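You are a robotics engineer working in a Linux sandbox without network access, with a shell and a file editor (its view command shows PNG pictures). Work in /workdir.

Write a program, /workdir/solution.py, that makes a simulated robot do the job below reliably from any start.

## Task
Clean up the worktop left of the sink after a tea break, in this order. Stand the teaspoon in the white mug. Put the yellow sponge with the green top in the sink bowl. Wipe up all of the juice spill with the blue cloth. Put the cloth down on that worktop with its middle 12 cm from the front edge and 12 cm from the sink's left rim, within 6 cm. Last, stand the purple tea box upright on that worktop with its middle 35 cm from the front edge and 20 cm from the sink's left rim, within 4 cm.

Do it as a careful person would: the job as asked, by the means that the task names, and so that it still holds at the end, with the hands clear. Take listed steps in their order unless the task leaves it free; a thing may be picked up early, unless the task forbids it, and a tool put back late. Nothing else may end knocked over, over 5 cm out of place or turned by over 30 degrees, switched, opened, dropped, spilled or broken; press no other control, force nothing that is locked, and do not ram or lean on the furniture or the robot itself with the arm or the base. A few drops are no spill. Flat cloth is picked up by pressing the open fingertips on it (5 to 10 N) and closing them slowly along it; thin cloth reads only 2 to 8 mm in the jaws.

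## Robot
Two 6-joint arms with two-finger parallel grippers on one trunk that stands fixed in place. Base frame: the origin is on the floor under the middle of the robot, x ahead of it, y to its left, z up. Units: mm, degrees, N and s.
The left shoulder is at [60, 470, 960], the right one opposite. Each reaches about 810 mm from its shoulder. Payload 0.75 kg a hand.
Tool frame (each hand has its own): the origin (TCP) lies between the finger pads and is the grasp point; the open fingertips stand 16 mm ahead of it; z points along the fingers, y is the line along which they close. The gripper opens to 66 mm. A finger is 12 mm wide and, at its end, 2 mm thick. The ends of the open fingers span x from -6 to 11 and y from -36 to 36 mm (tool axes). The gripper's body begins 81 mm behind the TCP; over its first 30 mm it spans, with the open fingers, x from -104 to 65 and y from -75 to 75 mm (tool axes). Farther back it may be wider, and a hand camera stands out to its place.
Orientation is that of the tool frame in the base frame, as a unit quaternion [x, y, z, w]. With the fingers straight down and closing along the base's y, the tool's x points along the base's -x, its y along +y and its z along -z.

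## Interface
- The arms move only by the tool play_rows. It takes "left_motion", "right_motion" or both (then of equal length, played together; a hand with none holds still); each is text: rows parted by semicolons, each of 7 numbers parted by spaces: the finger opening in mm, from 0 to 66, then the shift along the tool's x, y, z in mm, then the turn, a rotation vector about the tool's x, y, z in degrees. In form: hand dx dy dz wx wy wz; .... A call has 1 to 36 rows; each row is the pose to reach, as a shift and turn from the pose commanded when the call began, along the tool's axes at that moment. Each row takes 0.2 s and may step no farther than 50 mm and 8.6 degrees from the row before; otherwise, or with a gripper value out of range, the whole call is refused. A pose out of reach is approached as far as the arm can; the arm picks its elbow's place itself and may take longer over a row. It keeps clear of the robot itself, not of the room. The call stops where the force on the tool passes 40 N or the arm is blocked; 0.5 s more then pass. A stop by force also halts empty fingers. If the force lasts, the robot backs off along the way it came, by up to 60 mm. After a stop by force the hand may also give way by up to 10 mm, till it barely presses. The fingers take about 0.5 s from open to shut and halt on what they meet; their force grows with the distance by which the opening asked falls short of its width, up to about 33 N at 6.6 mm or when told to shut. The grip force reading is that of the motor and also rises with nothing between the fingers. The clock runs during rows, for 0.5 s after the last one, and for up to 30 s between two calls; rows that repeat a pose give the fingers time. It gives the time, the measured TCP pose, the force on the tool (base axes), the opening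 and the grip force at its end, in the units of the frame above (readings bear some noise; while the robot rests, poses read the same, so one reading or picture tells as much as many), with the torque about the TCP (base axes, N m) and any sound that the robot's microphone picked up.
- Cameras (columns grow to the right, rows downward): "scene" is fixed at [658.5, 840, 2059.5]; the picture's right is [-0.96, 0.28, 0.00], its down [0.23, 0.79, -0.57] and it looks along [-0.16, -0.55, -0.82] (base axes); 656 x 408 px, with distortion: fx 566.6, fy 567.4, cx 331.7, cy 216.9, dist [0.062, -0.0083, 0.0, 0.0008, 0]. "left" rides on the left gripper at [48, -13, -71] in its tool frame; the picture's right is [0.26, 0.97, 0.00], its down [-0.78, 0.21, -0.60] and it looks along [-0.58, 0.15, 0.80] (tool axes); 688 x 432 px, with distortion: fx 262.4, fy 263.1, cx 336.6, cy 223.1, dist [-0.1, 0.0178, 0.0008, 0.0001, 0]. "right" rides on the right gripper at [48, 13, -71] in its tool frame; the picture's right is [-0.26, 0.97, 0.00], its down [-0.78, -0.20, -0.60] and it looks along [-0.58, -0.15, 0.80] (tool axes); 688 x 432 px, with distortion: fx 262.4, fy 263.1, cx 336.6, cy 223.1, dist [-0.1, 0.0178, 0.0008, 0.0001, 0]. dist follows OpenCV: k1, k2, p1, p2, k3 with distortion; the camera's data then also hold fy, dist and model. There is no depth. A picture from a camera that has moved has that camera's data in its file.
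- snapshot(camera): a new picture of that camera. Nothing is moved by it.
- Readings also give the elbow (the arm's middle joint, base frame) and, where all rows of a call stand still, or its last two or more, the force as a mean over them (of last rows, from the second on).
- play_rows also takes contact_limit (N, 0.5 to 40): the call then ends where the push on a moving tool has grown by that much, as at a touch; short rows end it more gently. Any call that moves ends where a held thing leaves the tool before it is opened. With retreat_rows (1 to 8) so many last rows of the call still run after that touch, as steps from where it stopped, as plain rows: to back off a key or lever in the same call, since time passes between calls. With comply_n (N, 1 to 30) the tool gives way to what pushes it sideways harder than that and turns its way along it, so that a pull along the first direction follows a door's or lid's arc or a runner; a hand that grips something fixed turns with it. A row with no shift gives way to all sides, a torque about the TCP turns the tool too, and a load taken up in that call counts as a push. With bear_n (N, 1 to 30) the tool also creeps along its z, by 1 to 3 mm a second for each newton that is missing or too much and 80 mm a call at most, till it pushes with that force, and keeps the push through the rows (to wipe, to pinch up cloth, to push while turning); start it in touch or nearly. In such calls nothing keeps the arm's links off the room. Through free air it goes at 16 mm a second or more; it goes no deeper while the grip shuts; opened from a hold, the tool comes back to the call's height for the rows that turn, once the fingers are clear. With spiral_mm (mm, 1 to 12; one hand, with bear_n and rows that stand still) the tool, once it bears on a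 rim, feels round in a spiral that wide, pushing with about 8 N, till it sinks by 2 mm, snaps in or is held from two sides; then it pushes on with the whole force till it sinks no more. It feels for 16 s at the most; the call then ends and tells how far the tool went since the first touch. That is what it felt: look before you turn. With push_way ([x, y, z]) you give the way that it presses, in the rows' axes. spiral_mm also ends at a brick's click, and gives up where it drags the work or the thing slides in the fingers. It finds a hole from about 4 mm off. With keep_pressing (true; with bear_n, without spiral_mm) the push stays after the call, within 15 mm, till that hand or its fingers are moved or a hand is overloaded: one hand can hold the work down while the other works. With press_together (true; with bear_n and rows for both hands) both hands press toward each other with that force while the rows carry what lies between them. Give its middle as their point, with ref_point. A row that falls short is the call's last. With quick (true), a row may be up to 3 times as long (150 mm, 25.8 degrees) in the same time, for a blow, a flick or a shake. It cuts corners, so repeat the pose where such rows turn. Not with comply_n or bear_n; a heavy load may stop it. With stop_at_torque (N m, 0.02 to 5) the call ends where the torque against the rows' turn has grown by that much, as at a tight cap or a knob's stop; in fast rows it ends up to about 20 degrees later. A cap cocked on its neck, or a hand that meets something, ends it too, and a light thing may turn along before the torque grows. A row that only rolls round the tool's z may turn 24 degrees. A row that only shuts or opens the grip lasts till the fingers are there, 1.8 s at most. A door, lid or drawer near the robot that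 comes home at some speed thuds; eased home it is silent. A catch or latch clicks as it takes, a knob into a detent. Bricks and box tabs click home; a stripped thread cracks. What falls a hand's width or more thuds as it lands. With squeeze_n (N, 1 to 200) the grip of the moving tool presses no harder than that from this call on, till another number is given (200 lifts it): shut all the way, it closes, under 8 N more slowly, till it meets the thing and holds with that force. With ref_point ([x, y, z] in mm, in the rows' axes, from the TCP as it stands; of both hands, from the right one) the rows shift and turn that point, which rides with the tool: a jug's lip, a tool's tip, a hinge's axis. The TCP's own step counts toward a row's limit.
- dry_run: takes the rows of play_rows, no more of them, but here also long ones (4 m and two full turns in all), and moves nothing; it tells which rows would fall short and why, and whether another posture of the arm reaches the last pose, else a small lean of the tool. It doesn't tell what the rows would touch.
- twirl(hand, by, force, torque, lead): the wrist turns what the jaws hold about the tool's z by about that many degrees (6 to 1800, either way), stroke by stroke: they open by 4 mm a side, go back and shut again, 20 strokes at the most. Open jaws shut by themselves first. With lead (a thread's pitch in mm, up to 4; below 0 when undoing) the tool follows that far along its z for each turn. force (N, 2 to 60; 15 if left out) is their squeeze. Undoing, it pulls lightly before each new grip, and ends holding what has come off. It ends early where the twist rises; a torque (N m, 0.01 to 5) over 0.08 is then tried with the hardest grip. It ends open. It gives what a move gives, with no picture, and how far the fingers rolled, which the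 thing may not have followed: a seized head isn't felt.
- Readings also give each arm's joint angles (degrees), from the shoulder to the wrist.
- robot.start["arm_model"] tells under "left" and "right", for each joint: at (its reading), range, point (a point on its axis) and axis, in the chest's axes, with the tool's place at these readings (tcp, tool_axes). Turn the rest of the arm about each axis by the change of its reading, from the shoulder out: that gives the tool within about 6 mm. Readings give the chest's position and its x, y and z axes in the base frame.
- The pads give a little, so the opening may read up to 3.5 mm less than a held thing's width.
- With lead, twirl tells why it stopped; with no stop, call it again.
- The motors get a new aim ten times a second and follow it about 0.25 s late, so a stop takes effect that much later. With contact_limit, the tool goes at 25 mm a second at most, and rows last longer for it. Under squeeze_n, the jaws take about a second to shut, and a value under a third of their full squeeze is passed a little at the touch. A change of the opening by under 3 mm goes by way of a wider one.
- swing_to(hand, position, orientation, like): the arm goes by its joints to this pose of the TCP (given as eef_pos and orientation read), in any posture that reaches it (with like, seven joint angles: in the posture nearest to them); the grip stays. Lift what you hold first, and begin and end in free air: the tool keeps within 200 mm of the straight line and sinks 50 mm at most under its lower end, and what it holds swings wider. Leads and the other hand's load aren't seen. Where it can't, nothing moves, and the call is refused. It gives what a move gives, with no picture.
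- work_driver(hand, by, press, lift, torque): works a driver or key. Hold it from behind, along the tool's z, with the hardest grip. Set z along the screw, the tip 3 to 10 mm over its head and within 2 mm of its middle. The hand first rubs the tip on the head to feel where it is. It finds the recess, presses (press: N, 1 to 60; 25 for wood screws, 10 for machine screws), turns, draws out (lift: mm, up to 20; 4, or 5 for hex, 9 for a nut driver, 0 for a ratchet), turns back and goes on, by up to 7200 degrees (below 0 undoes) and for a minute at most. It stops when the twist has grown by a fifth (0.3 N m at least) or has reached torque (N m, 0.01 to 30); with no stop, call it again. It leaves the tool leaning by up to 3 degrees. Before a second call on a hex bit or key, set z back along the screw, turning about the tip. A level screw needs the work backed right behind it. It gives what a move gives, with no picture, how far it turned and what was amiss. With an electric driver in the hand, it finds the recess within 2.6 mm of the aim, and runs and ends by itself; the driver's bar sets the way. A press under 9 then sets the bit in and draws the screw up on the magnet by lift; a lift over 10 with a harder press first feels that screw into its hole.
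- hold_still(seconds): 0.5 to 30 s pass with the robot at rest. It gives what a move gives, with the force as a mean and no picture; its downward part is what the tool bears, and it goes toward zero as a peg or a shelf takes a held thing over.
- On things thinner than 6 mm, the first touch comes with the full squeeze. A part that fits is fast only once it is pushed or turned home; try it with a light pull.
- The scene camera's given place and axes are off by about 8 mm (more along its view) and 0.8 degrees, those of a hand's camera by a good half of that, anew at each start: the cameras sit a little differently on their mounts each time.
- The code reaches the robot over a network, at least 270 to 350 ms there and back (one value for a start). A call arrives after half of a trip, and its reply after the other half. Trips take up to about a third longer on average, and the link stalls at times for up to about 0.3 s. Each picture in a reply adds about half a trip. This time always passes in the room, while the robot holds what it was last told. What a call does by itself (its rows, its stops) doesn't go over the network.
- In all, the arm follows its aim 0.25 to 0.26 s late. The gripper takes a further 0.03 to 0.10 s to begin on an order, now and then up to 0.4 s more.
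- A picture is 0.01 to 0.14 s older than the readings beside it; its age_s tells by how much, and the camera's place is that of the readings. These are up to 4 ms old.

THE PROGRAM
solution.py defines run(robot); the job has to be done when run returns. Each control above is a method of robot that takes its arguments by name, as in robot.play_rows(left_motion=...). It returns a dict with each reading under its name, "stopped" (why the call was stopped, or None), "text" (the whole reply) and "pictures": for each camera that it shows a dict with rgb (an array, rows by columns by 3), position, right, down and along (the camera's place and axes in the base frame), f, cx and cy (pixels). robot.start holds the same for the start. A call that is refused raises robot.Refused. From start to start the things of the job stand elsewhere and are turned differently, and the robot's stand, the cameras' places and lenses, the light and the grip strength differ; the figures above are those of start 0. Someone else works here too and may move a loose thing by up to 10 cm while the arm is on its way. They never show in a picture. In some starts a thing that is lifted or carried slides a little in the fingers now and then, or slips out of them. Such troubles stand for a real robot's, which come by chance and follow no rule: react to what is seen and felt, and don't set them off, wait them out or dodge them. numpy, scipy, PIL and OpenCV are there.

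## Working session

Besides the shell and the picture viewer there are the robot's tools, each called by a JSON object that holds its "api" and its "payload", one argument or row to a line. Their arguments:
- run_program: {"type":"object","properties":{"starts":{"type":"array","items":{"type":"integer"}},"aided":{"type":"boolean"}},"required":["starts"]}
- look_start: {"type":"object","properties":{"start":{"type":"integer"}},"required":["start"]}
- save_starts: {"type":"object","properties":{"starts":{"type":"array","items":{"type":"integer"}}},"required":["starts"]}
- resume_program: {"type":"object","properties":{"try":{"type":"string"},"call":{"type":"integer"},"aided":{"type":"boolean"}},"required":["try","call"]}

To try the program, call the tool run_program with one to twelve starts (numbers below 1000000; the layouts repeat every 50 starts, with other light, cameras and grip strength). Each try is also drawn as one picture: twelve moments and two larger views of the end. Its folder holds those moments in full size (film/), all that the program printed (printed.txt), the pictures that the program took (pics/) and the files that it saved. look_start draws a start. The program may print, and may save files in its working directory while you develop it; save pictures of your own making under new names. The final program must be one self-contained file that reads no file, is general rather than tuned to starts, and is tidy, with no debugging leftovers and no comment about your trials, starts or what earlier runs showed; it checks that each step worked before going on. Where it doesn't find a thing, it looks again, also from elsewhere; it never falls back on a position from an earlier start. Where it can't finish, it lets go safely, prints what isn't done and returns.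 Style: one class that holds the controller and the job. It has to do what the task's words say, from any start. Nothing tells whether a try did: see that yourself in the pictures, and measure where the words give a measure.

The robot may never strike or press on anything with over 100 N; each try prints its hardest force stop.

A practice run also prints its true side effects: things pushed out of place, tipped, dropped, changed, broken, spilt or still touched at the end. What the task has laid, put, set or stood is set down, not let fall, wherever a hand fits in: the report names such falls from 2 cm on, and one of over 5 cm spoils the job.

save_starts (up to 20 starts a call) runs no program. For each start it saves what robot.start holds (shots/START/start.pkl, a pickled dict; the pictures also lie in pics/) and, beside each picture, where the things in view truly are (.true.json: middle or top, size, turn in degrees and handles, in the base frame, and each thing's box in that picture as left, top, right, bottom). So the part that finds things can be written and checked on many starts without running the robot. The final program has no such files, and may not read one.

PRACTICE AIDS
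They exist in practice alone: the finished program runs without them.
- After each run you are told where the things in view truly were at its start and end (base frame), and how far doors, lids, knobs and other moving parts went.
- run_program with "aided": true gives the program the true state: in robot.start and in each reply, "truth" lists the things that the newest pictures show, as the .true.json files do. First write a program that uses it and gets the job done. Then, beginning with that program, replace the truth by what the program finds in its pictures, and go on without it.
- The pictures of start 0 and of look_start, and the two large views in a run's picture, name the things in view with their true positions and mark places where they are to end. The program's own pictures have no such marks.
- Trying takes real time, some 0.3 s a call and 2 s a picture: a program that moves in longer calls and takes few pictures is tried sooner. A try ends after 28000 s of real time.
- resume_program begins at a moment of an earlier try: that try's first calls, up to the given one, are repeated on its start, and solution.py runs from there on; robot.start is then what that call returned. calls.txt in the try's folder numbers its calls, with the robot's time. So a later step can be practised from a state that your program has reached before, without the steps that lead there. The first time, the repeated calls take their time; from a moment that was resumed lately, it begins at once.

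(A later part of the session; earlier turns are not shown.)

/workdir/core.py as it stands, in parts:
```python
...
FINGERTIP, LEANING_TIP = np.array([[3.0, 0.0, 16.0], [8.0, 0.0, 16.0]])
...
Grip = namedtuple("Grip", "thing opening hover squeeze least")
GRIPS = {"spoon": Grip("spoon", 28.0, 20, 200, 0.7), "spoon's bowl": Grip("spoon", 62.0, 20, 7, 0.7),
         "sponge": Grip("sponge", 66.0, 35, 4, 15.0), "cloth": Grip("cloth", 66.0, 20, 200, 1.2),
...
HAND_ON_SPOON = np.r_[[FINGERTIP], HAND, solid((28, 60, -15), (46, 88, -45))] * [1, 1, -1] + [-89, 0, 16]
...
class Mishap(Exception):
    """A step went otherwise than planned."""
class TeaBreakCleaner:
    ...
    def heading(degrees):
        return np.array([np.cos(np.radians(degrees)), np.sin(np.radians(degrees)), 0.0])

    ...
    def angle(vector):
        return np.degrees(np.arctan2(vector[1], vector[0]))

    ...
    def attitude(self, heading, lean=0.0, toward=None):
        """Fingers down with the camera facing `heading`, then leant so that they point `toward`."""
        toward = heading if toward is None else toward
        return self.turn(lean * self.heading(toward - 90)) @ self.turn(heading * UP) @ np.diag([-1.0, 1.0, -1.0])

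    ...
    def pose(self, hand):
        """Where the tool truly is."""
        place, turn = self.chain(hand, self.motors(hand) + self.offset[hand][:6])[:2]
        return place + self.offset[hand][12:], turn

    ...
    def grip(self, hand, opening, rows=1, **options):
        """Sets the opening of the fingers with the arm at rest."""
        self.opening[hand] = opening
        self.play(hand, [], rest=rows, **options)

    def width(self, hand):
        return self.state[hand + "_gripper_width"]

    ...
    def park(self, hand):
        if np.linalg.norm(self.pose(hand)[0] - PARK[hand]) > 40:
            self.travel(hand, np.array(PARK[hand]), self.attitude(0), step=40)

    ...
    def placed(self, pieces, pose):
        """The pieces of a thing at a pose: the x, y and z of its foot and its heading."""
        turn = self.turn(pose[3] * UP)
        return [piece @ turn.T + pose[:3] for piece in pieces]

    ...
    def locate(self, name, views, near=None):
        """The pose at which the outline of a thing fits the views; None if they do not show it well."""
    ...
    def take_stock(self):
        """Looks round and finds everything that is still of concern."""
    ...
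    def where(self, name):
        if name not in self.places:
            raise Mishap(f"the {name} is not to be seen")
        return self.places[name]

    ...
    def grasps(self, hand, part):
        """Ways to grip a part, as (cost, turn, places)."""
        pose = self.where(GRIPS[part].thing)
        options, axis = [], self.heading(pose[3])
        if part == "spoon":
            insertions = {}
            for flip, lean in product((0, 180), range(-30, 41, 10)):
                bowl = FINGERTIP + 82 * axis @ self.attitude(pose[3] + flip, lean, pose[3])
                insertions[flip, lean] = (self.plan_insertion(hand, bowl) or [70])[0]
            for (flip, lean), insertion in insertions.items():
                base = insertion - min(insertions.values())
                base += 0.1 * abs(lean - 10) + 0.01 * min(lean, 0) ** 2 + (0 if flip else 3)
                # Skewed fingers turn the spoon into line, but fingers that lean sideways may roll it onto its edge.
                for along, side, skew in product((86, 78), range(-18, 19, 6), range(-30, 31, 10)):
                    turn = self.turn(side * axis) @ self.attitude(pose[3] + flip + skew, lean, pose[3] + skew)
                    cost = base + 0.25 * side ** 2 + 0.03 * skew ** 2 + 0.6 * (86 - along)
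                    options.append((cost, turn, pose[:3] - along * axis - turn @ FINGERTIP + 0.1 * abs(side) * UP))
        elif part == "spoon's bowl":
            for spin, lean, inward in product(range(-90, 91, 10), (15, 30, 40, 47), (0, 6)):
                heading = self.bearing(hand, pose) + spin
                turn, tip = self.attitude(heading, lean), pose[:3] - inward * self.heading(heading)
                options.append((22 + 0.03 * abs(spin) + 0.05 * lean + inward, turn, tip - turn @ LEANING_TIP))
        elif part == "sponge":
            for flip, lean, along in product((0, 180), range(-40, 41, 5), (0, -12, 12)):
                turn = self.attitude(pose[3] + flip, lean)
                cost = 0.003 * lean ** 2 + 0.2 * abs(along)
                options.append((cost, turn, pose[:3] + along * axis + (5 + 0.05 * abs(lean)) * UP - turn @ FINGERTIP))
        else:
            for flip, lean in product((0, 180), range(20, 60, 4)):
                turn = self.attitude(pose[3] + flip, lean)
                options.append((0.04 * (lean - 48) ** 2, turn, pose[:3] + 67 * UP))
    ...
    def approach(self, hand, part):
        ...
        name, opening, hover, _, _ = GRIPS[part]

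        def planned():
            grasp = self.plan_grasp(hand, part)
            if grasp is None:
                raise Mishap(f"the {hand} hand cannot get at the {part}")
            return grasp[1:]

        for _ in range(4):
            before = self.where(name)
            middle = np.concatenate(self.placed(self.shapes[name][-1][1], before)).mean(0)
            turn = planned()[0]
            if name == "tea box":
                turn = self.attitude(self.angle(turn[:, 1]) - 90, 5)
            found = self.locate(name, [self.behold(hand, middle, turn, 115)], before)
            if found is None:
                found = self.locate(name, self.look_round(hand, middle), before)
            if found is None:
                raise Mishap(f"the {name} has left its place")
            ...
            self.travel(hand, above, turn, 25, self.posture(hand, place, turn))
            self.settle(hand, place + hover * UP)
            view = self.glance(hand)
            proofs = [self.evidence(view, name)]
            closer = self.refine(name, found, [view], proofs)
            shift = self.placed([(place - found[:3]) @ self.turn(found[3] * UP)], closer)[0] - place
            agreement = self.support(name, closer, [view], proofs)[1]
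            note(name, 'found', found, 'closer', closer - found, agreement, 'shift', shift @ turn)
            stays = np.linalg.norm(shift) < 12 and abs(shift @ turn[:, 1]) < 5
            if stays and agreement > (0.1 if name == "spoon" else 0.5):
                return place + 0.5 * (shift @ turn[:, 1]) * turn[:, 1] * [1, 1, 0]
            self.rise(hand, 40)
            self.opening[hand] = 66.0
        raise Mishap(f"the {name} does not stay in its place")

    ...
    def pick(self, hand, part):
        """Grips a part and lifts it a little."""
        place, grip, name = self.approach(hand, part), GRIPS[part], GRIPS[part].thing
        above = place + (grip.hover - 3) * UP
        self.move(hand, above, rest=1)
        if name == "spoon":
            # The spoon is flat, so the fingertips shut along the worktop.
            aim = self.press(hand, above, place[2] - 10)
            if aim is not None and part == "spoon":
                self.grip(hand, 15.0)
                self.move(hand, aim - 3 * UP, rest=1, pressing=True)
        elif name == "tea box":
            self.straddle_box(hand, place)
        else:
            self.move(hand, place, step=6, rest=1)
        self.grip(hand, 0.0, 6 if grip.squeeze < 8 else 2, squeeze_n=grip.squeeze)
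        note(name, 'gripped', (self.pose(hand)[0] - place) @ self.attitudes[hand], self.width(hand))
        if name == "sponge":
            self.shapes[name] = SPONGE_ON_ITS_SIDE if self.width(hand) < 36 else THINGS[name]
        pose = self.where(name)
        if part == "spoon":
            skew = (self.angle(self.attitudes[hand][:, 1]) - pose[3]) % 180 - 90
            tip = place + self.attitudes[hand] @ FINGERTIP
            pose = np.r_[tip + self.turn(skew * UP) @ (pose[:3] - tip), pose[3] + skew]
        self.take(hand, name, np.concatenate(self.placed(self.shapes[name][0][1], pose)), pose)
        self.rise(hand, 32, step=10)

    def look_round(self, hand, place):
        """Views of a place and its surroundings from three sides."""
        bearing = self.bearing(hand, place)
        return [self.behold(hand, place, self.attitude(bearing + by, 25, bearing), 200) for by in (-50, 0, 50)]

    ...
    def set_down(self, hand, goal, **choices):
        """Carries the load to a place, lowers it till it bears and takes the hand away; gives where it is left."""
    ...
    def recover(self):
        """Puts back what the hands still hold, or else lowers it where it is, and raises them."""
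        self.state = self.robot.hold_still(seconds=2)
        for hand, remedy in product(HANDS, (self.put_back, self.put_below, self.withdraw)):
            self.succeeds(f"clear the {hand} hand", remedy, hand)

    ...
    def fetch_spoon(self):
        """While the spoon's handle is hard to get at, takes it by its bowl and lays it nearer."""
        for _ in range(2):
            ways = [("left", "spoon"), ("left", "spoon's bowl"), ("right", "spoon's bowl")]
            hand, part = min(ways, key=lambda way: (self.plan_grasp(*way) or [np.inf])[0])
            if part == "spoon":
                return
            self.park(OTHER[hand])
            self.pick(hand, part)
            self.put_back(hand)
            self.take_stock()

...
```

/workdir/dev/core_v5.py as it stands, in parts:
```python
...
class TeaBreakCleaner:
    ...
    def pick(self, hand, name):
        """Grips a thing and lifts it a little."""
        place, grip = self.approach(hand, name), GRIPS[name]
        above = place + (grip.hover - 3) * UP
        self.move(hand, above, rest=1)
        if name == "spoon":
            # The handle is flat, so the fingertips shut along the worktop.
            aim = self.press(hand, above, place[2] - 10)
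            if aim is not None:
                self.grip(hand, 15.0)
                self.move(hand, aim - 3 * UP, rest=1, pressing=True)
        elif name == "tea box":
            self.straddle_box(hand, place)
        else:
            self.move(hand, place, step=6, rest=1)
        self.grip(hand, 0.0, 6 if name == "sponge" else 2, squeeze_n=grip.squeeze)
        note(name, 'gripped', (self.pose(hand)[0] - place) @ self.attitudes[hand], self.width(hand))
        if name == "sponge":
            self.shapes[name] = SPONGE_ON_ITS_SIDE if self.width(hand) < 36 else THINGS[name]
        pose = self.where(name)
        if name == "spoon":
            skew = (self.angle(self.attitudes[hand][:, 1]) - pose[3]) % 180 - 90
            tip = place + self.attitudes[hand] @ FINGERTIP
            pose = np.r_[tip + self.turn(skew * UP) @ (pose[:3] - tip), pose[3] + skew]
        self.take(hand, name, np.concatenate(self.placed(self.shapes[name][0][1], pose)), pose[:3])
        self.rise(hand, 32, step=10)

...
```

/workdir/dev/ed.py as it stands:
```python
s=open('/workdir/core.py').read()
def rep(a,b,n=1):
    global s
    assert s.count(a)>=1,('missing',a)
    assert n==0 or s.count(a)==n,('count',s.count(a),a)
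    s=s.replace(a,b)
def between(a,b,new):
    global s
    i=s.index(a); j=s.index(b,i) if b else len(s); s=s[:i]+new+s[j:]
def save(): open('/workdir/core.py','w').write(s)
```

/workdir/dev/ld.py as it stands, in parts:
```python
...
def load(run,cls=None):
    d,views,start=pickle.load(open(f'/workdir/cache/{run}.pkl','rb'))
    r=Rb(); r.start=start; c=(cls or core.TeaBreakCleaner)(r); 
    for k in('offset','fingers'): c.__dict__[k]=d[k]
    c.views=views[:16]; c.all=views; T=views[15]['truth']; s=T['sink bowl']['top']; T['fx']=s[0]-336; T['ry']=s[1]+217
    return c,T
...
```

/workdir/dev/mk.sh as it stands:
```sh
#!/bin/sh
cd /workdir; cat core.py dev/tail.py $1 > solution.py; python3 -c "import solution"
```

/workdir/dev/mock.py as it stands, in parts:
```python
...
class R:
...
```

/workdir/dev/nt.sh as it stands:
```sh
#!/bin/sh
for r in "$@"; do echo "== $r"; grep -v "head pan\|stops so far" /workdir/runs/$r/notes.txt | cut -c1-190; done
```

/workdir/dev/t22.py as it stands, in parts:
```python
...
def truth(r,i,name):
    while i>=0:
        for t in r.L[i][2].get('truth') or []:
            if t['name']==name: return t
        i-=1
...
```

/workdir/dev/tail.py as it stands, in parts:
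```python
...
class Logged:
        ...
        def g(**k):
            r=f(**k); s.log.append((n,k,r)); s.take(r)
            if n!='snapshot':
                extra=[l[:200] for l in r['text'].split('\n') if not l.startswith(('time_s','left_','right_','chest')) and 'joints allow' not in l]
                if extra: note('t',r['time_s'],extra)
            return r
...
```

```bash
cd /workdir; sh dev/nt.sh 024_start168 024_start162 | head -70; cat dev/tr.py dev/sn2.py dev/lay.py dev/ld.py; python3 -c "
import pickle
s=pickle.load(open('shots/0/start.pkl','rb'))
print(s['arm_model']['left'])"
```

```text
== 024_start168
34 level left 1.00
34 level right 3.00
40 spoon found [539.6 121.3 850.  224. ] closer [-0.3  0.4  0.   0. ] 0.57 shift [ 0.5  0.1 -0.1]
46 spoon gripped [-3.9  6.7 -9. ] 8.10
94 spoon found [522.  111.7 850.  190. ] closer [ 0.8  6.8  0.  -1. ] 0.21 shift [ 4.1  3.4 -4.4]
104 spoon gripped [1.  2.8 1.3] 42.30
105 t 199.90 ['stopped in row 5 (left hand): the held thing left the tool; the commanded pose is now the measured one']
158 spoon found [498.2  83.6 850.  161.5] closer [14.9 -5.9  0.  -8.5] 0.24 shift [-2.4 15.9  1.4]
292 t 615.10 ["left hand out of reach, approached as far as the arm can: row 5 (row 5: the arm can't take that pose from this posture; short by 4.0 mm and 6.0 degrees)"]
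== 024_start162
34 level left 0.00
34 level right 0.00
40 spoon found [513.  -23.5 850.  270.5] closer [ 0.5 -4.   0.  -1. ] 0.92 shift [-3.1 -0.3  2.6]
49 spoon gripped [-1.6  0.7  0.7] 27.20
50 release 85.51 [535.9  64.3 867.9] [0. 0. 3.]
60 set down spoon [535.9  64.3 867.9] [535.9  64.3 864.9] [537.5  65.  867.8] 27.10
75 spoon found [548.4  60.3 850.  339.5] closer [11.1 -7.4  0.  -1.5] 0.97 shift [-5.  11.3  5.4]
82 spoon found [549.7  60.9 850.  340. ] closer [ 6.9 -5.7  0.  -1. ] 0.92 shift [-3.9  7.   4.2]
89 spoon found [547.8  61.5 850.  340. ] closer [ 6.8 -4.6  0.   0. ] 0.86 shift [-3.2  6.8  3.4]
96 spoon found [548.2  61.4 850.  340. ] closer [ 6.4 -4.4  0.   0. ] 0.87 shift [-3.   6.4  3.3]
144 spoon found [549.7  70.2 850.  348.5] closer [-0.3 -4.   0.  -1. ] 0.64 shift [-2.  -3.3  1.2]
152 spoon gripped [-0.9  2.5 -0. ] 27.30
153 t 278.50 ['stopped in row 5 (left hand): the held thing left the tool; the commanded pose is now the measured one']
200 spoon found [549.1  65.2 850.  320. ] closer [ 4.4 -5.   0.   2.5] 0.35 shift [-3.9  4.2  3.3]
206 spoon gripped [-1.5  0.6 -1.7] 7.30
207 release 14.13 [490.  307.3 869.6] [0. 0. 3.]
217 set down spoon [490.  307.3 869.6] [490.  307.3 866.6] [491.  305.4 869.2] 7.30
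# trace: RUN a b [names]
from ld import *
c,r=rload(sys.argv[1]); a,b=int(sys.argv[2]),int(sys.argv[3]); last={}; h='left'
f=lambda v:' '.join('%.0f'%x for x in v)
for i,(n,k,x) in enumerate(r.L[:b+1]):
    o=''
    for t in x.get('truth') or []:
        if t['name'] not in('teaspoon','sponge','tea box','mug white','blue cloth'): continue
        p=np.r_[t.get('centre',t.get('top')),t.get('yaw',0),t.get('tilt',0)]
        if t['name'] in last and np.abs(p-last[t['name']]).max()>1.5: o+=' | %s %s'%(t['name'],f(p)); last[t['name']]=p
        last.setdefault(t['name'],p)
    if i<a: continue
    if n=='snapshot': print(i,'snap',k['camera'],o) if o else 0; continue
    if n=='play_rows': h='left' if 'left_motion' in k else 'right'
    c.state=x; p,R=c.pose(h)
    print(i,h[0],k.get(h+'_motion','').count(';')+1,f(p),'ln %.0f'%np.degrees(np.arccos(-R[2,2])),'F',f(x[h+'_ft_force']),'w',x[h+'_gripper_width'],('q '+f(c.motors(h))) if len(sys.argv)>4 else '','STOP' if x['stopped'] else '',o)
# RUN:i RUN:j ... cols
import pickle,sys,numpy as np; sys.path.insert(0,'/workdir/dev')
from mont import mont
cols=int(sys.argv[1]); S=[];N=[]
for a in sys.argv[2:]:
    run,rng=a.split(':'); L=pickle.load(open(f'/workdir/runs/{run}/log.pkl','rb'))
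    for part in rng.split(','):
        lo,hi=(map(int,part.split('-')) if '-' in part else (int(part),)*2)
        for i in range(lo,min(hi+1,len(L))):
            n,k,r=L[i]
            if n=='snapshot': S.append(list(r['pictures'].values())[0]['rgb'][...,::-1]); N.append(run.split('start')[1]+':'+str(i))
mont([(255*(s/255.)**.7).astype(np.uint8) for s in S],cols,'/workdir/v/a.jpg',min(1,1700/cols/688),N)
import pickle,numpy as np,json,glob
def layout(s):
    T={}
    for f in glob.glob(f'/workdir/shots/{s}/pics/*.true.json'):
        d=json.load(open(f)); d=d if isinstance(d,list) else d.get('things',d)
        for t in d: T[t['name']]=t
    sk=T['sink bowl']['top']; fx,ry=sk[0]-336,sk[1]+217
    P={k:np.r_[T[n].get('centre',T[n].get('top'))[:2],850,T[n].get('yaw',0)] for k,n in (('spoon','teaspoon'),('mug','mug white'),('sponge','sponge'),('tea box','tea box')) if n in T}
    return fx,ry,P,T
if __name__=='__main__':
  for s in range(20):
    fx,ry,P,T=layout(s)
    print(s,'%.0f %.0f'%(fx,ry),' | '.join('%s %.0f %.0f %.0f'%(n[:5],p[0]-fx,p[1]-ry,p[3]) for n,p in P.items()))
  print({k:v for k,v in T['sponge'].items()}); print([(n,np.round(np.array(t.get('centre',t.get('top')))-[fx,ry,850]).tolist(),t.get('size')) for n,t in T.items()])
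import sys,glob,os,pickle,time,cv2,numpy as np; sys.path.insert(0,'/workdir/dev'); sys.path.insert(0,'/workdir')
np.set_printoptions(precision=1,suppress=True,linewidth=200)
import core
from mont import mont
RUNS=sorted([os.path.basename(f)[:-4] for f in glob.glob('/workdir/cache/*.pkl')],key=lambda s:(int(s.split('start')[1]),s))
class Rb: pass
def load(run,cls=None):
    d,views,start=pickle.load(open(f'/workdir/cache/{run}.pkl','rb'))
    r=Rb(); r.start=start; c=(cls or core.TeaBreakCleaner)(r); 
    for k in('offset','fingers'): c.__dict__[k]=d[k]
    c.views=views[:16]; c.all=views; T=views[15]['truth']; s=T['sink bowl']['top']; T['fx']=s[0]-336; T['ry']=s[1]+217
    return c,T
def g(im,p=.7): return (255*(np.clip(im,0,255)/255.)**p).astype(np.uint8)[...,::-1].copy()
PAL=np.array([[0,0,0],[200,200,200],[90,90,90],[40,70,120],[0,140,255],[0,230,230],[0,170,0],[255,80,0],[200,0,160],[0,0,255]],np.uint8)
from replay import Replay
def rload(run):
    """controller of a full run (end state) and a view getter"""
    r=Replay(run); c=core.TeaBreakCleaner(r); c.__dict__.update(pickle.load(open(f'/workdir/runs/{run}/ctl.pkl','rb')))
    def at(i):
        j=i
        while r.L[j][0]=='snapshot': j-=1
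        c.state=r.L[j][2]; r.i=i-1; return c.look(r.L[i][1]['camera'])
    c.at=at; return c,r
core.note=lambda *a: print(*a)
{'at': [49.6, 3.31, 0.01, 80.2, 0.1, 97.23, 49.48], 'range': [[-175.0, 175.0], [-104.0, 70.0], [0.0, 0.0], [2.0, 178.0], [-175.0, 175.0], [-105.0, 126.0], [-175.0, 175.0]], 'point': [[60.0, 470.0, -48.0], [60.0, 470.0, 0.0], [60.0, 470.0, 0.0], [109.7, 411.5, 296.1], [238.5, 260.2, 318.7], [302.9, 184.5, 330.0], [301.9, 185.4, 225.2]], 'axis': [[0.0, 0.0, -1.0], [0.7616, 0.6481, 0.0], [0.0, 0.0, 0.0], [0.7616, 0.6481, 0.0], [-0.6439, 0.7567, -0.113], [0.7617, 0.6479, -0.0018], [0.0097, -0.0086, 0.9999]], 'slides': [False, False, False, False, False, False, False], 'tcp': [301.1, 186.3, 130.3], 'tool_axes': [[-1.0, 0.0016, 0.0089], [0.0017, 1.0, 0.0086], [-0.0089, 0.0086, -0.9999]]}
```

```bash
cd /workdir/dev && cat mock.py; cat sg.py
```

```text
# kinematic mock: python3 mock.py first last [jitter]
import sys,io,contextlib,time; sys.path[:0]=['/workdir','/workdir/dev']
import core,pickle,numpy as np; from core import *; from lay import layout
np.set_printoptions(precision=0,suppress=True,linewidth=200)
N=[]; core.note=lambda *a:N.append(a)
class R:
    class Refused(Exception): pass
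    def hold_still(s,**k): return s.start
START=pickle.load(open('/workdir/shots/0/start.pkl','rb'))
MUGS={5:(139,433,88),10:(152,444,124),14:(250,470,0),16:(160,450,150),17:(162,508,168),18:(200,450,60)}
class M(TeaBreakCleaner):
    def __init__(s,n,seed=None):
        r=R(); r.start=START; s.q={h:np.array(START[h+'_joint angles'])[JOINTS] for h in HANDS}; super().__init__(r)
        fx,ry,P,T=layout(n); s.corner=np.array([fx,ry,850.]); s.worktop=np.eye(3); s.sink=116
        C=np.array(T['sponge']['corners']); P['sponge'][3]=s.angle(max([C[1]-C[0],C[2]-C[1]],key=lambda v:np.linalg.norm(v[:2])))
        P['spoon'][:3]+=45*s.heading(P['spoon'][3])
        if 'mug' not in P: m=MUGS[n]; P['mug']=np.array([fx+m[0],ry+m[1],850,m[2]])
        if seed is not None and seed>=10:
            nfx,nry={1:(340,-100),2:(290,0),3:(340,0)}[seed//10]
            for k in P: P[k][:2]+=[nfx-fx,nry-ry]
            fx,ry=nfx,nry; s.corner=np.array([fx,ry,850.])
        if seed is not None and seed%10:
            g=np.random.default_rng(seed*100+n)
            for h in HANDS: s.offset[h][:6]=g.normal(0,[1,.3,.3,2,2,2])
            for k in P:
                for _ in range(50):
                    p=P[k]+np.r_[g.uniform(-30,30,2),0,g.uniform(0,360)]; pts=np.concatenate(s.placed(THINGS[k][0][1],p))
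                    O=[ConvexHull(x).equations for o in P if o!=k for x in s.placed(THINGS[o][0][1],P[o])]
                    if s.clearance(pts,O)>12 and pts[:,0].min()>fx-12: P[k]=p; break
        if seed is not None and 5<=seed<10:
            for _ in range(200):
                p=P['spoon']+np.r_[g.uniform(70,100)*s.heading(s.bearing('left',P['spoon'])+g.uniform(-60,60)),g.uniform(0,360)]
                if s.clearance(np.concatenate(s.placed(THINGS['spoon'][0][1],p)),[ConvexHull(x).equations for o in P if o!='spoon' for x in s.placed(THINGS[o][0][1],P[o])])>8: P['spoon']=p; break
            s.note='r%.0f'%np.hypot(P['spoon'][0]-60,P['spoon'][1]-470); s.sink_sponge=s.wipe_spill=s.lay_cloth=s.stand_box=lambda:0
        s.T=P; s.P0={k:v.copy() for k,v in P.items()}
        xy=GRID[...,:2]-[fx,ry]; s.tc=GRID[(abs(xy[...,0]-54)<52)&(abs(xy[...,1]+103)<105)]+850*UP
        s.ts=np.hypot((xy[...,0]-311)/38,(xy[...,1]-138)/50)<1; s.W={}; s.rows=0; s.tag=''; s.pos=[]
    def warn(s,k,v):
        import inspect; st=[f.function for f in inspect.stack(0)[2:7]]; k=k+'@'+'<'.join(x[:9] for x in st if x not in('move','run','<module>','<listcomp>','succeeds'))[:40]; s.W[k]=min(s.W.get(k,1e9),round(v))
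    def motors(s,h,pose=None): return s.q[h]
    def width(s,h): return s.opening[h]%50 and s.opening[h] or {'spoon':7.4,'sponge':55,'cloth':9,'tea box':60}[s.tag]
    def pick(s,h,n):
        s.tag=GRIPS[n].thing; super().pick(h,n)
        if n!=s.tag: print('fetch',h[0],s.pos[-1].split(':')[1])
    def pinch_cloth(s,h): s.tag='cloth'; super().pinch_cloth(h)
    def play(s,h,path,rest=0,**o):
        if not len(path): return
        Q=np.r_[[s.q[h]],path]; s.rows+=len(path); p,t=s.chain(h,Q+s.offset[h][:6])[:2]; lo,hi=s.model[h]['range'].T
        if np.linalg.norm(np.diff(p,axis=0),axis=1).max()>46 or np.linalg.norm(s.turn_vector(t[1:]@t[:-1].transpose(0,2,1)),axis=1).max()>8: s.warn('ROW',0)
        m=np.minimum(Q-lo,hi-Q).min()
        if m<1: s.warn('limit',m)
        if Q[:,2].min()<36: s.warn('elbow',Q[:,2].min())
        if (np.abs(Q[:,4]).min()<6 or np.ptp(np.sign(Q[:,4]))) and (h in s.load and s.tag!='spoon' or len(Q)<4): s.warn('wrist',np.abs(Q[:,4]).min())
        B=s.body(h,Q,loaded=not(h in s.load and len(s.load[h]['points'])>300 and s.tag=='spoon')); Bh=(p[:,None]+HAND@t.transpose(0,2,1)).reshape(-1,3); over=lambda B:(B[:,0]>s.corner[0])&((B[:,1]>s.corner[1]-55)|(B[:,0]<s.corner[0]+150))
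        for X,lim in((B,846),(Bh,852)):
            if over(X).any() and X[over(X),2].min()<lim-(3 if X is B else 0) and s.tag!='cloth': s.warn('top',X[over(X),2].min()-850)
        d=s.clearance(Bh,[ConvexHull(x+s.model[h]['point'][1]).equations for x in STAND])
        if d<8: s.warn('trunk',d)
        if Q[:,2].max()>150: s.warn('folded',-Q[:,2].max())
        for k,v in s.T.items():
            X=Bh if k==s.tag or (k,s.tag)==('mug','spoon') and p[:,2].min()<1065 and np.ptp(p[:,:2],axis=0).max()<50 else B
            d=s.clearance(X,[ConvexHull(x).equations for x in s.placed(THINGS[k][0][1],v)])
            if d<5: s.warn('hit '+k,d)
        if h in s.load and s.tag=='tea box':
            tl=np.degrees(np.arccos((t[:,2]@s.load[h]['turn'][2]).clip(-1,1))).max()
            if tl>4: s.warn('tilt',-tl)
        s.q[h]=s.aim[h]=Q[-1]
    def press(s,h,place,lowest,lag=4):
        if s.tag=='tea box' and h not in s.load: return s.move(h,np.r_[place[:2],lowest])
        a=np.r_[place[:2],lowest+{3:3,4:11,13:20}.get(lag,22)]; s.move(h,a); return a
    def take(s,h,n,pts,foot):
        s.yaw0=s.T.pop(n)[3] if n!='cloth' else 0; super().take(h,n,pts,foot); s.foot0=s.load[h]['foot'].copy(); s.pos.append((f'sk{(s.angle(s.attitudes[h][:,1])-s.yaw0)%180-90:.0f},sd{np.degrees(np.arcsin(s.attitudes[h][2,1])):.0f},' if n=='spoon' else '')+f'{n[:3]}{h[0]}:ln{np.degrees(np.arccos(min(1,-s.attitudes[h][2,2]))):.0f},e{s.q[h][2]:.0f}')
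    def let_go(s,h,opening=66.):
        if h in s.load:
            L=s.load[h]; p,t=s.pose(h); f=p+t@L['foot']
            if L['name']=='cloth': s.tc=(p+L['points']@t.T)*[1,1,0]+850*UP
            elif abs(f[2]-850)<15 and (t@L['turn'].T)[2,2]>.8: f=p+t@s.foot0; s.T[L['name']]=np.r_[f[:2],850,s.yaw0+s.angle((t@L['turn'].T)[:,0])]
            if L['name'] in('cloth','tea box'): s.pos.append('d%.0f'%np.linalg.norm((f-s.spot(*(CLOTH_GOAL if L['name']=='cloth' else BOX_GOAL)))[:2]))
        super().let_go(h,opening)
    def look(s,h): return {'hand':h}
    def glance(s,h): return s.look(h)
    def colours(s,v): return np.zeros((4,4))
    def project(s,*a): return np.zeros(2)
    def locate(s,n,v,near=None): return s.T.get(n)
    def evidence(s,*a): pass
    def refine(s,n,p,*a): return p
    def support(s,*a): return 1,1
    def spoon_stands(s,*a): return 'spoon' not in s.T
    def sponge_lies_at(s,*a): return 'sponge' not in s.T
    def share(s,*a): return np.linalg.norm(GRID[...,:2]-s.spot(270,-160)[:2],axis=2)<40
    def find_cloth(s,v): return s.tc
    def find_juice(s,v): s.spill=s.ts=s.ts&False
    def take_stock(s):
        s.tag=''; s.survey(); s.places=dict(s.T); s.cloth,s.spill=s.tc,s.ts
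if __name__=='__main__':
  for seed in ([None] if len(sys.argv)<4 else map(int,sys.argv[3].split(','))):
    for n in range(int(sys.argv[1]),int(sys.argv[2])+1):
        m=M(n,seed); f=io.StringIO(); t=time.time()
        try:
            with contextlib.redirect_stdout(f): m.run()
        except Mishap as e: print('CRASH',e)
        msg=list(dict.fromkeys(l.split(': ',1)[-1][:45] for l in f.getvalue().split('\n') if l and l!='The job is done.'))
        if seed is None or m.W or msg: print(n,seed or '',' '.join(m.pos) if seed is None else getattr(m,'note',''),m.W or '',msg or '','%.0fs'%(time.time()-t))
from ld import *
for d in sorted(sum([glob.glob('/workdir/runs/%s_*'%a) for a in sys.argv[1:]],[])):
    run=os.path.basename(d)
    try: N=open(d+'/notes.txt').read().split('\n')
    except: continue
    I=[int(l.split()[0]) for l in N if 'spoon gripped' in l]
    if not I: continue
    c,r=rload(run)
    def tr(i):
        while i>=0:
            for t in r.L[i][2].get('truth') or []:
                if t['name']=='teaspoon': return t
            i-=1
    for i in I:
        c.state=r.L[i][2]; p,R=c.pose('left'); t0=tr(i-4); t1=tr(i+1); ax=c.heading(t0['yaw']); lat=c.heading(t0['yaw']+90)
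        print(run,i,'lean %3.0f side %3.0f flip %d'%(np.degrees(np.arcsin(R[:,2]@ax)),np.degrees(np.arcsin(R[:,2]@lat)),R[:,0]@ax>0),'skew %.0f'%((c.angle(R[:,1])-t0['yaw'])%180-90),'reach %.0f'%np.hypot(p[0]-60,p[1]-470),'w',r.L[i][2]['left_gripper_width'],r.L[i+1][2]['left_gripper_width'],'tilt',t0.get('tilt'),t1.get('tilt'))
print(t0)
```

```bash
cd /workdir && cp core.py dev/core_v6.py && cat > /tmp/p.py <<'EOF'
import sys; sys.path.insert(0,'/workdir/dev')
from ed import *
import ed
rep('''"spoon's bowl": Grip("spoon", 62.0, 20, 7, 0.7),''','''"spoon's neck": Grip("spoon", 61.0, 20, 200, 0.7),''')
between('''        elif part == "spoon's bowl":''','''        elif part == "sponge":''','''        elif part == "spoon's neck":
            for flip, skew, lean, along in product((0, 180), range(-50, 51, 10), (10, 25, 38, 47), (62, 75, 88)):
                turn, tip = self.attitude(pose[3] + flip + skew, lean), pose[:3] - along * axis
                cost = 14 + 0.003 * skew ** 2 + 0.05 * lean + 0.1 * abs(along - 75)
                options.append((cost, turn, tip - turn @ LEANING_TIP))
''')
rep('''            stays = np.linalg.norm(shift) < 12 and abs(shift @ turn[:, 1]) < 5
            if stays and agreement > (0.1 if name == "spoon" else 0.5):
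                return place + 0.5 * (shift @ turn[:, 1]) * turn[:, 1] * [1, 1, 0]
''','''            # The two views may differ by more than a little only if they have done so alike before.
            aside, former = shift @ turn[:, 1], aside
            stays = np.linalg.norm(shift) < 12 and (abs(aside) < 5 or abs(aside - former) < 2)
            if stays and agreement > (0.1 if name == "spoon" else 0.5):
                return place + (aside - np.clip(aside / 2, -2.5, 2.5)) * turn[:, 1] * [1, 1, 0]
''')
rep('''        for _ in range(4):
            before = self.where(name)
''','''        aside = 0.0
        for _ in range(4):
            before = self.where(name)
''')
rep('''            if aim is not None and part == "spoon":
                self.grip(hand, 15.0)
''','''            if aim is not None:
                for opening in np.arange(grip.opening - 13, 10, -11):
                    self.grip(hand, opening)
''')
rep('''        if part == "spoon":
            skew =''','''        if name == "spoon":
            skew =''')
rep('''takes it by its bowl and lays it nearer''','''takes it askew and lays it nearer''')
rep('''("left", "spoon's bowl"), ("right", "spoon's bowl")''','''("left", "spoon's neck"), ("right", "spoon's neck")''')
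save()
EOF
python3 /tmp/p.py && cat > dev/e_fetch.py <<'EOF'

def experiment(c,r):
    c.take_stock(); c.park('right'); g=np.random.default_rng(int(c.corner[0]*1000)); g0=c.grasps; O=[]
    for k in range(5):
        try:
            sk=[None,50,40,30,50][k]; y0=c.where('spoon')[3]; r0=np.hypot(*(c.where('spoon')[:2]-75*c.heading(y0)[:2]-[60,470]))
            S=lambda t:(c.angle(t[:,1])-c.places['spoon'][3])%180-90
            c.grasps=lambda h,p:[(a+(0 if sk is None else (abs(abs(S(t))-sk)>2)*20),t,x) for a,t,x in g0(h,p)]
            c.pick('left',"spoon's neck"); L=c.load['left']; t=r.truth['teaspoon']; f0=L['foot'].copy()
            o='r%.0f ln%.0f sk%.0f w%.1f tilt%s z%s'%(r0,np.degrees(np.arccos(-L['turn'][2,2])),(c.angle(L['turn'][:,1])-y0)%180-90,c.width('left'),t['tilt'],t['foot_top_z'])
            L['foot']=(c.placed([HAND_ON_SPOON],L['home'])[0][0]-L['place'])@L['turn']
            far=np.r_[(np.array([60,470,0])+650*c.heading(g.uniform(-48,-35)))[:2],850]
            c.set_down('left',far,slack=50); p,R=c.pose('left'); want=np.r_[(p+R@f0)[:2],850,L['home'][3]+c.angle((R@L['turn'].T)[:,0])]
            got=c.locate('spoon',c.look_round('left',want[:3]),want); print(o,None if got is None else ((got-want+180)%360-180).round(),r.truth['teaspoon']['tilt'])
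            if got is None: raise Mishap('lost')
            c.places['spoon']=got
        except Mishap as e: print(k,e); c.recover(); c.take_stock()
EOF
sh dev/mk.sh dev/e_fetch.py; cd dev; nproc; (for s in 5 6 7 8; do python3 mock.py 0 19 $s > /tmp/m$s.txt 2>&1 & done; wait); cat /tmp/m[5-8].txt
```

```text
2
1 5 r628 {'hit spoon@press<pick<pick<fetch_spo': 2, 'hit spoon@pick<pick<fetch_spo<stand_spo': 1, 'hit spoon@set_down<put_back<fetch_spo<stand_spo': 2, 'hit spoon@rise<set_down<put_back<fetch_spo': 2} ['fetch l ln47,e60'] 18s
2 5 r631 {'hit spoon@press<pick<pick<fetch_spo': 3, 'hit spoon@pick<pick<fetch_spo<stand_spo': 2, 'hit spoon@set_down<put_back<fetch_spo<stand_spo': 2, 'hit spoon@rise<set_down<put_back<fetch_spo': 2} ['fetch l ln47,e58'] 12s
3 5 r611  ['fetch l ln38,e56'] 18s
4 5 r593  ['fetch l ln10,e70'] 15s
7 5 r670  ['the left hand cannot get at the spoon', 'stand the teaspoon in the mug'] 36s
9 5 r616  ['fetch l ln38,e55', 'fetch l ln10,e61'] 29s
11 5 r593  ['fetch l ln38,e64'] 22s
13 5 r594  ['fetch r ln47,e55', 'fetch r ln47,e61'] 19s
15 5 r487  ['fetch l ln25,e95'] 18s
17 5 r591  ['fetch l ln38,e63'] 16s
18 5 r674 {'hit spoon@set_down<put_back<fetch_spo<stand_spo': 3, 'hit spoon@rise<set_down<put_back<fetch_spo': 3} ['fetch l ln47,e49', 'fetch l ln25,e61'] 17s
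0 6 r563  ['fetch l ln25,e59'] 21s
1 6 r656  ['fetch l ln47,e53'] 16s
2 6 r613 {'hit mug@travel<insert_sp<stand_spo': 0}  8s
3 6 r571  ['fetch l ln25,e51'] 18s
4 6 r628 {'hit mug@travel<approach<pick<pick<fetch_spo': -2, 'hit mug@settle<approach<pick<pick': -4, 'hit mug@pick<pick<fetch_spo<stand_spo': -4, 'hit mug@press<pick<pick<fetch_spo': -4, 'hit mug@rise<pick<pick<fetch_spo': -4, 'hit mug@travel<set_down<put_back<fetch_spo<stand': -3} ['fetch l ln25,e45'] 17s
5 6 r518  ['fetch l ln25,e69'] 19s
7 6 r671 {'hit sponge@rise<pick<pick<fetch_spo': -13} ['fetch r ln10,e52', 'fetch l ln10,e67'] 22s
9 6 r586 {'hit sponge@rise<pick<pick<fetch_spo': -3} ['fetch l ln25,e57'] 20s
10 6 r619  ['fetch l ln38,e55'] 21s
11 6 r601  ['fetch l ln38,e54'] 18s
12 6 r768 {'hit sponge@set_down<put_back<fetch_spo<stand_spo': -10, 'hit sponge@press<set_down<put_back<fetch_spo': -10, 'hit tea box@set_down<put_back<fetch_spo<stand_spo': -7, 'hit sponge@rise<set_down<put_back<fetch_spo': -6, 'hit tea box@rise<set_down<put_back<fetch_spo': -7, 'hit tea box@travel<park<survey<take_stoc<fetch_spo': 4, 'hit sponge@rise<pick<pick<fetch_spo': -5} ['fetch l ln47,e53', 'fetch l ln10,e54'] 25s
13 6 r578  ['fetch l ln10,e80'] 18s
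17 6 r611  ['fetch r ln25,e53', 'fetch r ln25,e55'] 16s
18 6 r681 {'hit spoon@set_down<put_back<fetch_spo<stand_spo': 4, 'hit spoon@rise<set_down<put_back<fetch_spo': 4} ['fetch l ln47,e51'] 13s
0 7 r558  ['fetch l ln25,e46'] 30s
3 7 r593  ['fetch l ln38,e56'] 16s
4 7 r635 {'hit spoon@set_down<put_back<fetch_spo<stand_spo': 4, 'hit spoon@rise<set_down<put_back<fetch_spo': 4} ['fetch l ln47,e52'] 21s
7 7 r633 {'hit sponge@press<set_down<put_back<fetch_spo': 2, 'hit sponge@set_down<put_back<fetch_spo<stand_spo': -8, 'hit sponge@rise<set_down<put_back<fetch_spo': -8, 'hit sponge@pick<pick<fetch_spo<stand_spo': -6, 'hit sponge@rise<pick<pick<fetch_spo': -14, 'hit sponge@travel<set_down<put_back<fetch_spo<stand': 3, 'hit sponge@travel<approach<pick<pick<stand_spo': 3, 'hit sponge@settle<approach<pick<pick': -7, 'hit sponge@pick<pick<stand_spo': -8, 'hit sponge@press<pick<pick<stand_spo': -8, 'hit sponge@rise<pick<pick<stand_spo': -3, 'hit sponge@travel<insert_sp<stand_spo': 3} ['fetch r ln10,e46', 'fetch r ln25,e71'] 23s
8 7 r605  ['fetch l ln38,e59'] 19s
11 7 r615 {'hit sponge@travel<approach<pick<pick<fetch_spo': 2, 'hit sponge@settle<approach<pick<pick': -2, 'hit sponge@pick<pick<fetch_spo<stand_spo': -3, 'hit sponge@press<pick<pick<fetch_spo': -3} ['fetch r ln47,e49'] 21s
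12 7 r758  ['fetch r ln38,e52'] 16s
14 7 r550  ['fetch l ln25,e60'] 19s
15 7 r499  ['fetch l ln10,e74'] 14s
17 7 r558  ['fetch l ln25,e49'] 18s
18 7 r700  ['the left hand cannot get at the spoon', 'stand the teaspoon in the mug'] 25s
19 7 r632  ['fetch l ln38,e51'] 11s
1 8 r673  ['fetch l ln47,e54'] 16s
2 8 r606  ['fetch l ln10,e48'] 16s
5 8 r505  ['fetch l ln10,e100', 'fetch l ln10,e96'] 17s
9 8 r585 {'folded@insert_sp<stand_spo': -151, 'folded@rise<insert_sp<stand_spo': -151}  12s
11 8 r613 {'hit sponge@press<pick<pick<stand_spo': -2, 'hit sponge@pick<pick<stand_spo': -2, 'hit sponge@rise<pick<pick<stand_spo': -2} ['fetch r ln25,e55', 'fetch r ln25,e59'] 20s
13 8 r620  ['fetch l ln38,e55'] 20s
15 8 r467  ['fetch l ln25,e92'] 15s
16 8 r621  ['fetch l ln10,e70'] 21s
17 8 r547  ['fetch l ln25,e65'] 17s
19 8 r624  ['fetch l ln38,e55', 'fetch l ln25,e51'] 22s
```

{"api": "run_program", "payload": {
  "starts": [168,162,165,158],
  "aided": true
}}

```text
start 168: the program ran to its end; ended at 480 s after 286 calls; force stops 0; side effects: none; picture: runs/025_start168/film.png
truly, at the start (base frame, mm): teaspoon middle [574.0, 157.0, 857.0], turned -139.0 degrees; mug white top [590.0, 337.0, 857.0], turned -90.0 degrees; sponge middle [351.0, 20.0, 866.0]; sink bowl top [625.0, -317.0, 712.0], turned -90.0 degrees; blue cloth middle [344.0, -203.0, 856.0], its own corners [[295.0, -90.0, 851.0], [297.0, -108.0, 860.0], [311.0, -93.0, 857.0], [309.0, -98.0, 855.0]], 27% lying open; left worktop top [638.0, 530.0, 850.0], turned -90.0 degrees; tea box middle [357.0, 180.0, 889.0], turned -67.0 degrees; mug middle [590.0, 319.0, 897.0], turned -90.0 degrees
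truly, at the end (base frame, mm): teaspoon middle [521.0, 89.0, 857.0], turned 157.0 degrees; mug white top [590.0, 337.0, 857.0], turned -90.0 degrees; sponge middle [351.0, 20.0, 866.0]; sink bowl top [625.0, -317.0, 712.0], turned -90.0 degrees; blue cloth middle [344.0, -203.0, 856.0], its own corners [[295.0, -90.0, 851.0], [297.0, -108.0, 860.0], [311.0, -93.0, 857.0], [309.0, -98.0, 855.0]], 27% lying open; left worktop top [638.0, 530.0, 850.0], turned -90.0 degrees; tea box middle [357.0, 180.0, 889.0], turned -67.0 degrees; mug middle [590.0, 319.0, 897.0], turned -90.0 degrees
0 the fingers have missed the spoon
r609 ln26 sk-48 w1.1 tilt91 z[855.0, 899.0] [-17. -24.   0.  10.] 18
2 the spoon does not stay in its place
r644 ln26 sk-32 w1.4 tilt92 z[862.0, 907.0] [-21. -22.   0.  16.] 13
r636 ln25 sk-49 w1.4 tilt92 z[858.0, 903.0] [-28. -19.   0.  14.] 3

start 162: the program ran to its end; ended at 491 s after 282 calls; force stops 1, the hardest at 40 N; side effects: none; picture: runs/025_start162/film.png
truly, at the start (base frame, mm): teaspoon middle [514.0, 14.0, 857.0], turned -90.0 degrees; mug white top [602.0, 270.0, 857.0], turned -61.0 degrees; sponge middle [388.0, 64.0, 866.0]; sink bowl top [625.0, -317.0, 712.0], turned -90.0 degrees; blue cloth middle [344.0, -203.0, 856.0], its own corners [[295.0, -90.0, 851.0], [297.0, -108.0, 860.0], [311.0, -93.0, 857.0], [309.0, -98.0, 855.0]], 27% lying open; left worktop top [638.0, 530.0, 850.0], turned -90.0 degrees; tea box middle [383.0, 176.0, 889.0], turned 174.0 degrees; mug middle [611.0, 254.0, 897.0], turned -61.0 degrees
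truly, at the end (base frame, mm): teaspoon middle [632.0, 48.0, 857.0], turned -47.0 degrees; mug white top [602.0, 270.0, 857.0], turned -61.0 degrees; sponge middle [388.0, 64.0, 866.0]; sink bowl top [625.0, -317.0, 712.0], turned -90.0 degrees; blue cloth middle [344.0, -203.0, 856.0], its own corners [[295.0, -90.0, 851.0], [297.0, -108.0, 860.0], [311.0, -93.0, 857.0], [309.0, -98.0, 855.0]], 27% lying open; left worktop top [638.0, 530.0, 850.0], turned -90.0 degrees; tea box middle [383.0, 176.0, 889.0], turned 174.0 degrees; mug middle [611.0, 254.0, 897.0], turned -61.0 degrees; tissue middle [892.0, 71.0, 955.0], its own corners [[866.0, 139.0, 929.0], [895.0, 33.0, 927.0], [884.0, 16.0, 1025.0], [905.0, 136.0, 972.0]], 24% lying open; tissue box lid middle [892.0, 68.0, 954.0], turned -91.0 degrees; tissue box middle [892.0, 68.0, 903.0], turned -91.0 degrees
r623 ln26 sk10 w6.9 tilt2 z[870.0, 889.0] [10. -3.  0.  1.] 0
1 the spoon does not stay in its place
r661 ln47 sk-45 w1.8 tilt91 z[863.0, 902.0] [25. 15.  0. 12.] 13
r719 ln48 sk-35 w8.2 tilt5 z[863.0, 888.0] [  5. -12.   0.   1.] 5
r687 ln48 sk60 w1.4 tilt86 z[863.0, 902.0] [ -9. -23.   0. -11.] 13

start 165: the program ran to its end; ended at 555 s after 338 calls; force stops 0; side effects: none; picture: runs/025_start165/film.png
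truly, at the start (base frame, mm): teaspoon middle [411.0, 175.0, 857.0], turned 97.0 degrees; mug white top [565.0, 340.0, 857.0], turned 21.0 degrees; sponge middle [350.0, 22.0, 866.0]; sink bowl top [625.0, -317.0, 712.0], turned -90.0 degrees; blue cloth middle [344.0, -203.0, 856.0], its own corners [[295.0, -90.0, 851.0], [297.0, -108.0, 860.0], [311.0, -93.0, 857.0], [309.0, -98.0, 855.0]], 27% lying open; tea box middle [327.0, 170.0, 889.0], turned -90.0 degrees; mug middle [582.0, 346.0, 897.0], turned 21.0 degrees
truly, at the end (base frame, mm): teaspoon middle [480.0, 35.0, 857.0], turned 106.0 degrees; sponge middle [350.0, 22.0, 866.0]; sink bowl top [625.0, -317.0, 712.0], turned -90.0 degrees; blue cloth middle [344.0, -203.0, 856.0], its own corners [[295.0, -90.0, 851.0], [297.0, -108.0, 860.0], [311.0, -93.0, 857.0], [309.0, -98.0, 855.0]], 27% lying open; left worktop top [638.0, 530.0, 850.0], turned -90.0 degrees; tea box middle [327.0, 170.0, 889.0], turned -90.0 degrees; mug middle [582.0, 346.0, 897.0], turned 21.0 degrees
r486 ln48 sk-27 w1.6 tilt93 z[861.0, 908.0] [-25. -29.   0.  28.] 13
1 the spoon does not stay in its place
r642 ln39 sk-40 w1.8 tilt92 z[859.0, 907.0] [-15. -26.   0.  17.] 18
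r639 ln26 sk-31 w1.5 tilt95 z[847.0, 896.0] [-15. -16.   0.  14.] 18
r637 ln39 sk-49 w6.4 tilt21 z[865.0, 891.0] [-13.  -2.   0.   3.] 13

start 158: the program ran to its end; ended at 725 s after 413 calls; force stops 1, the hardest at 40 N; side effects: none; picture: runs/025_start158/film.png
truly, at the start (base frame, mm): teaspoon middle [524.0, 186.0, 857.0], turned 88.0 degrees; mug white top [621.0, 321.0, 857.0], turned 108.0 degrees; sponge middle [399.0, 96.0, 866.0]; sink bowl top [676.0, -267.0, 712.0], turned -90.0 degrees; blue cloth middle [394.0, -153.0, 856.0], its own corners [[345.0, -40.0, 851.0], [347.0, -58.0, 860.0], [361.0, -43.0, 857.0], [359.0, -48.0, 855.0]], 27% lying open; left worktop top [688.0, 580.0, 850.0], turned -90.0 degrees; tea box middle [413.0, 231.0, 889.0], turned 170.0 degrees; mug middle [615.0, 338.0, 897.0], turned 108.0 degrees
truly, at the end (base frame, mm): teaspoon middle [486.0, 92.0, 858.0], turned 131.0 degrees; mug white top [621.0, 321.0, 857.0], turned 108.0 degrees; sponge middle [399.0, 96.0, 866.0]; sink bowl top [676.0, -267.0, 712.0], turned -90.0 degrees; blue cloth middle [394.0, -153.0, 856.0], its own corners [[345.0, -40.0, 851.0], [347.0, -58.0, 860.0], [361.0, -43.0, 857.0], [359.0, -48.0, 855.0]], 27% lying open; left worktop top [688.0, 580.0, 850.0], turned -90.0 degrees; tea box middle [413.0, 231.0, 889.0], turned 170.0 degrees; mug middle [615.0, 338.0, 897.0], turned 108.0 degrees
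0 there is no room to set the spoon down
r409 ln11 sk-47 w1.8 tilt92 z[857.0, 904.0] [-15. -12.   0.   6.] 38
2 the spoon has left its place
3 the spoon does not stay in its place
4 the spoon does not stay in its place
```

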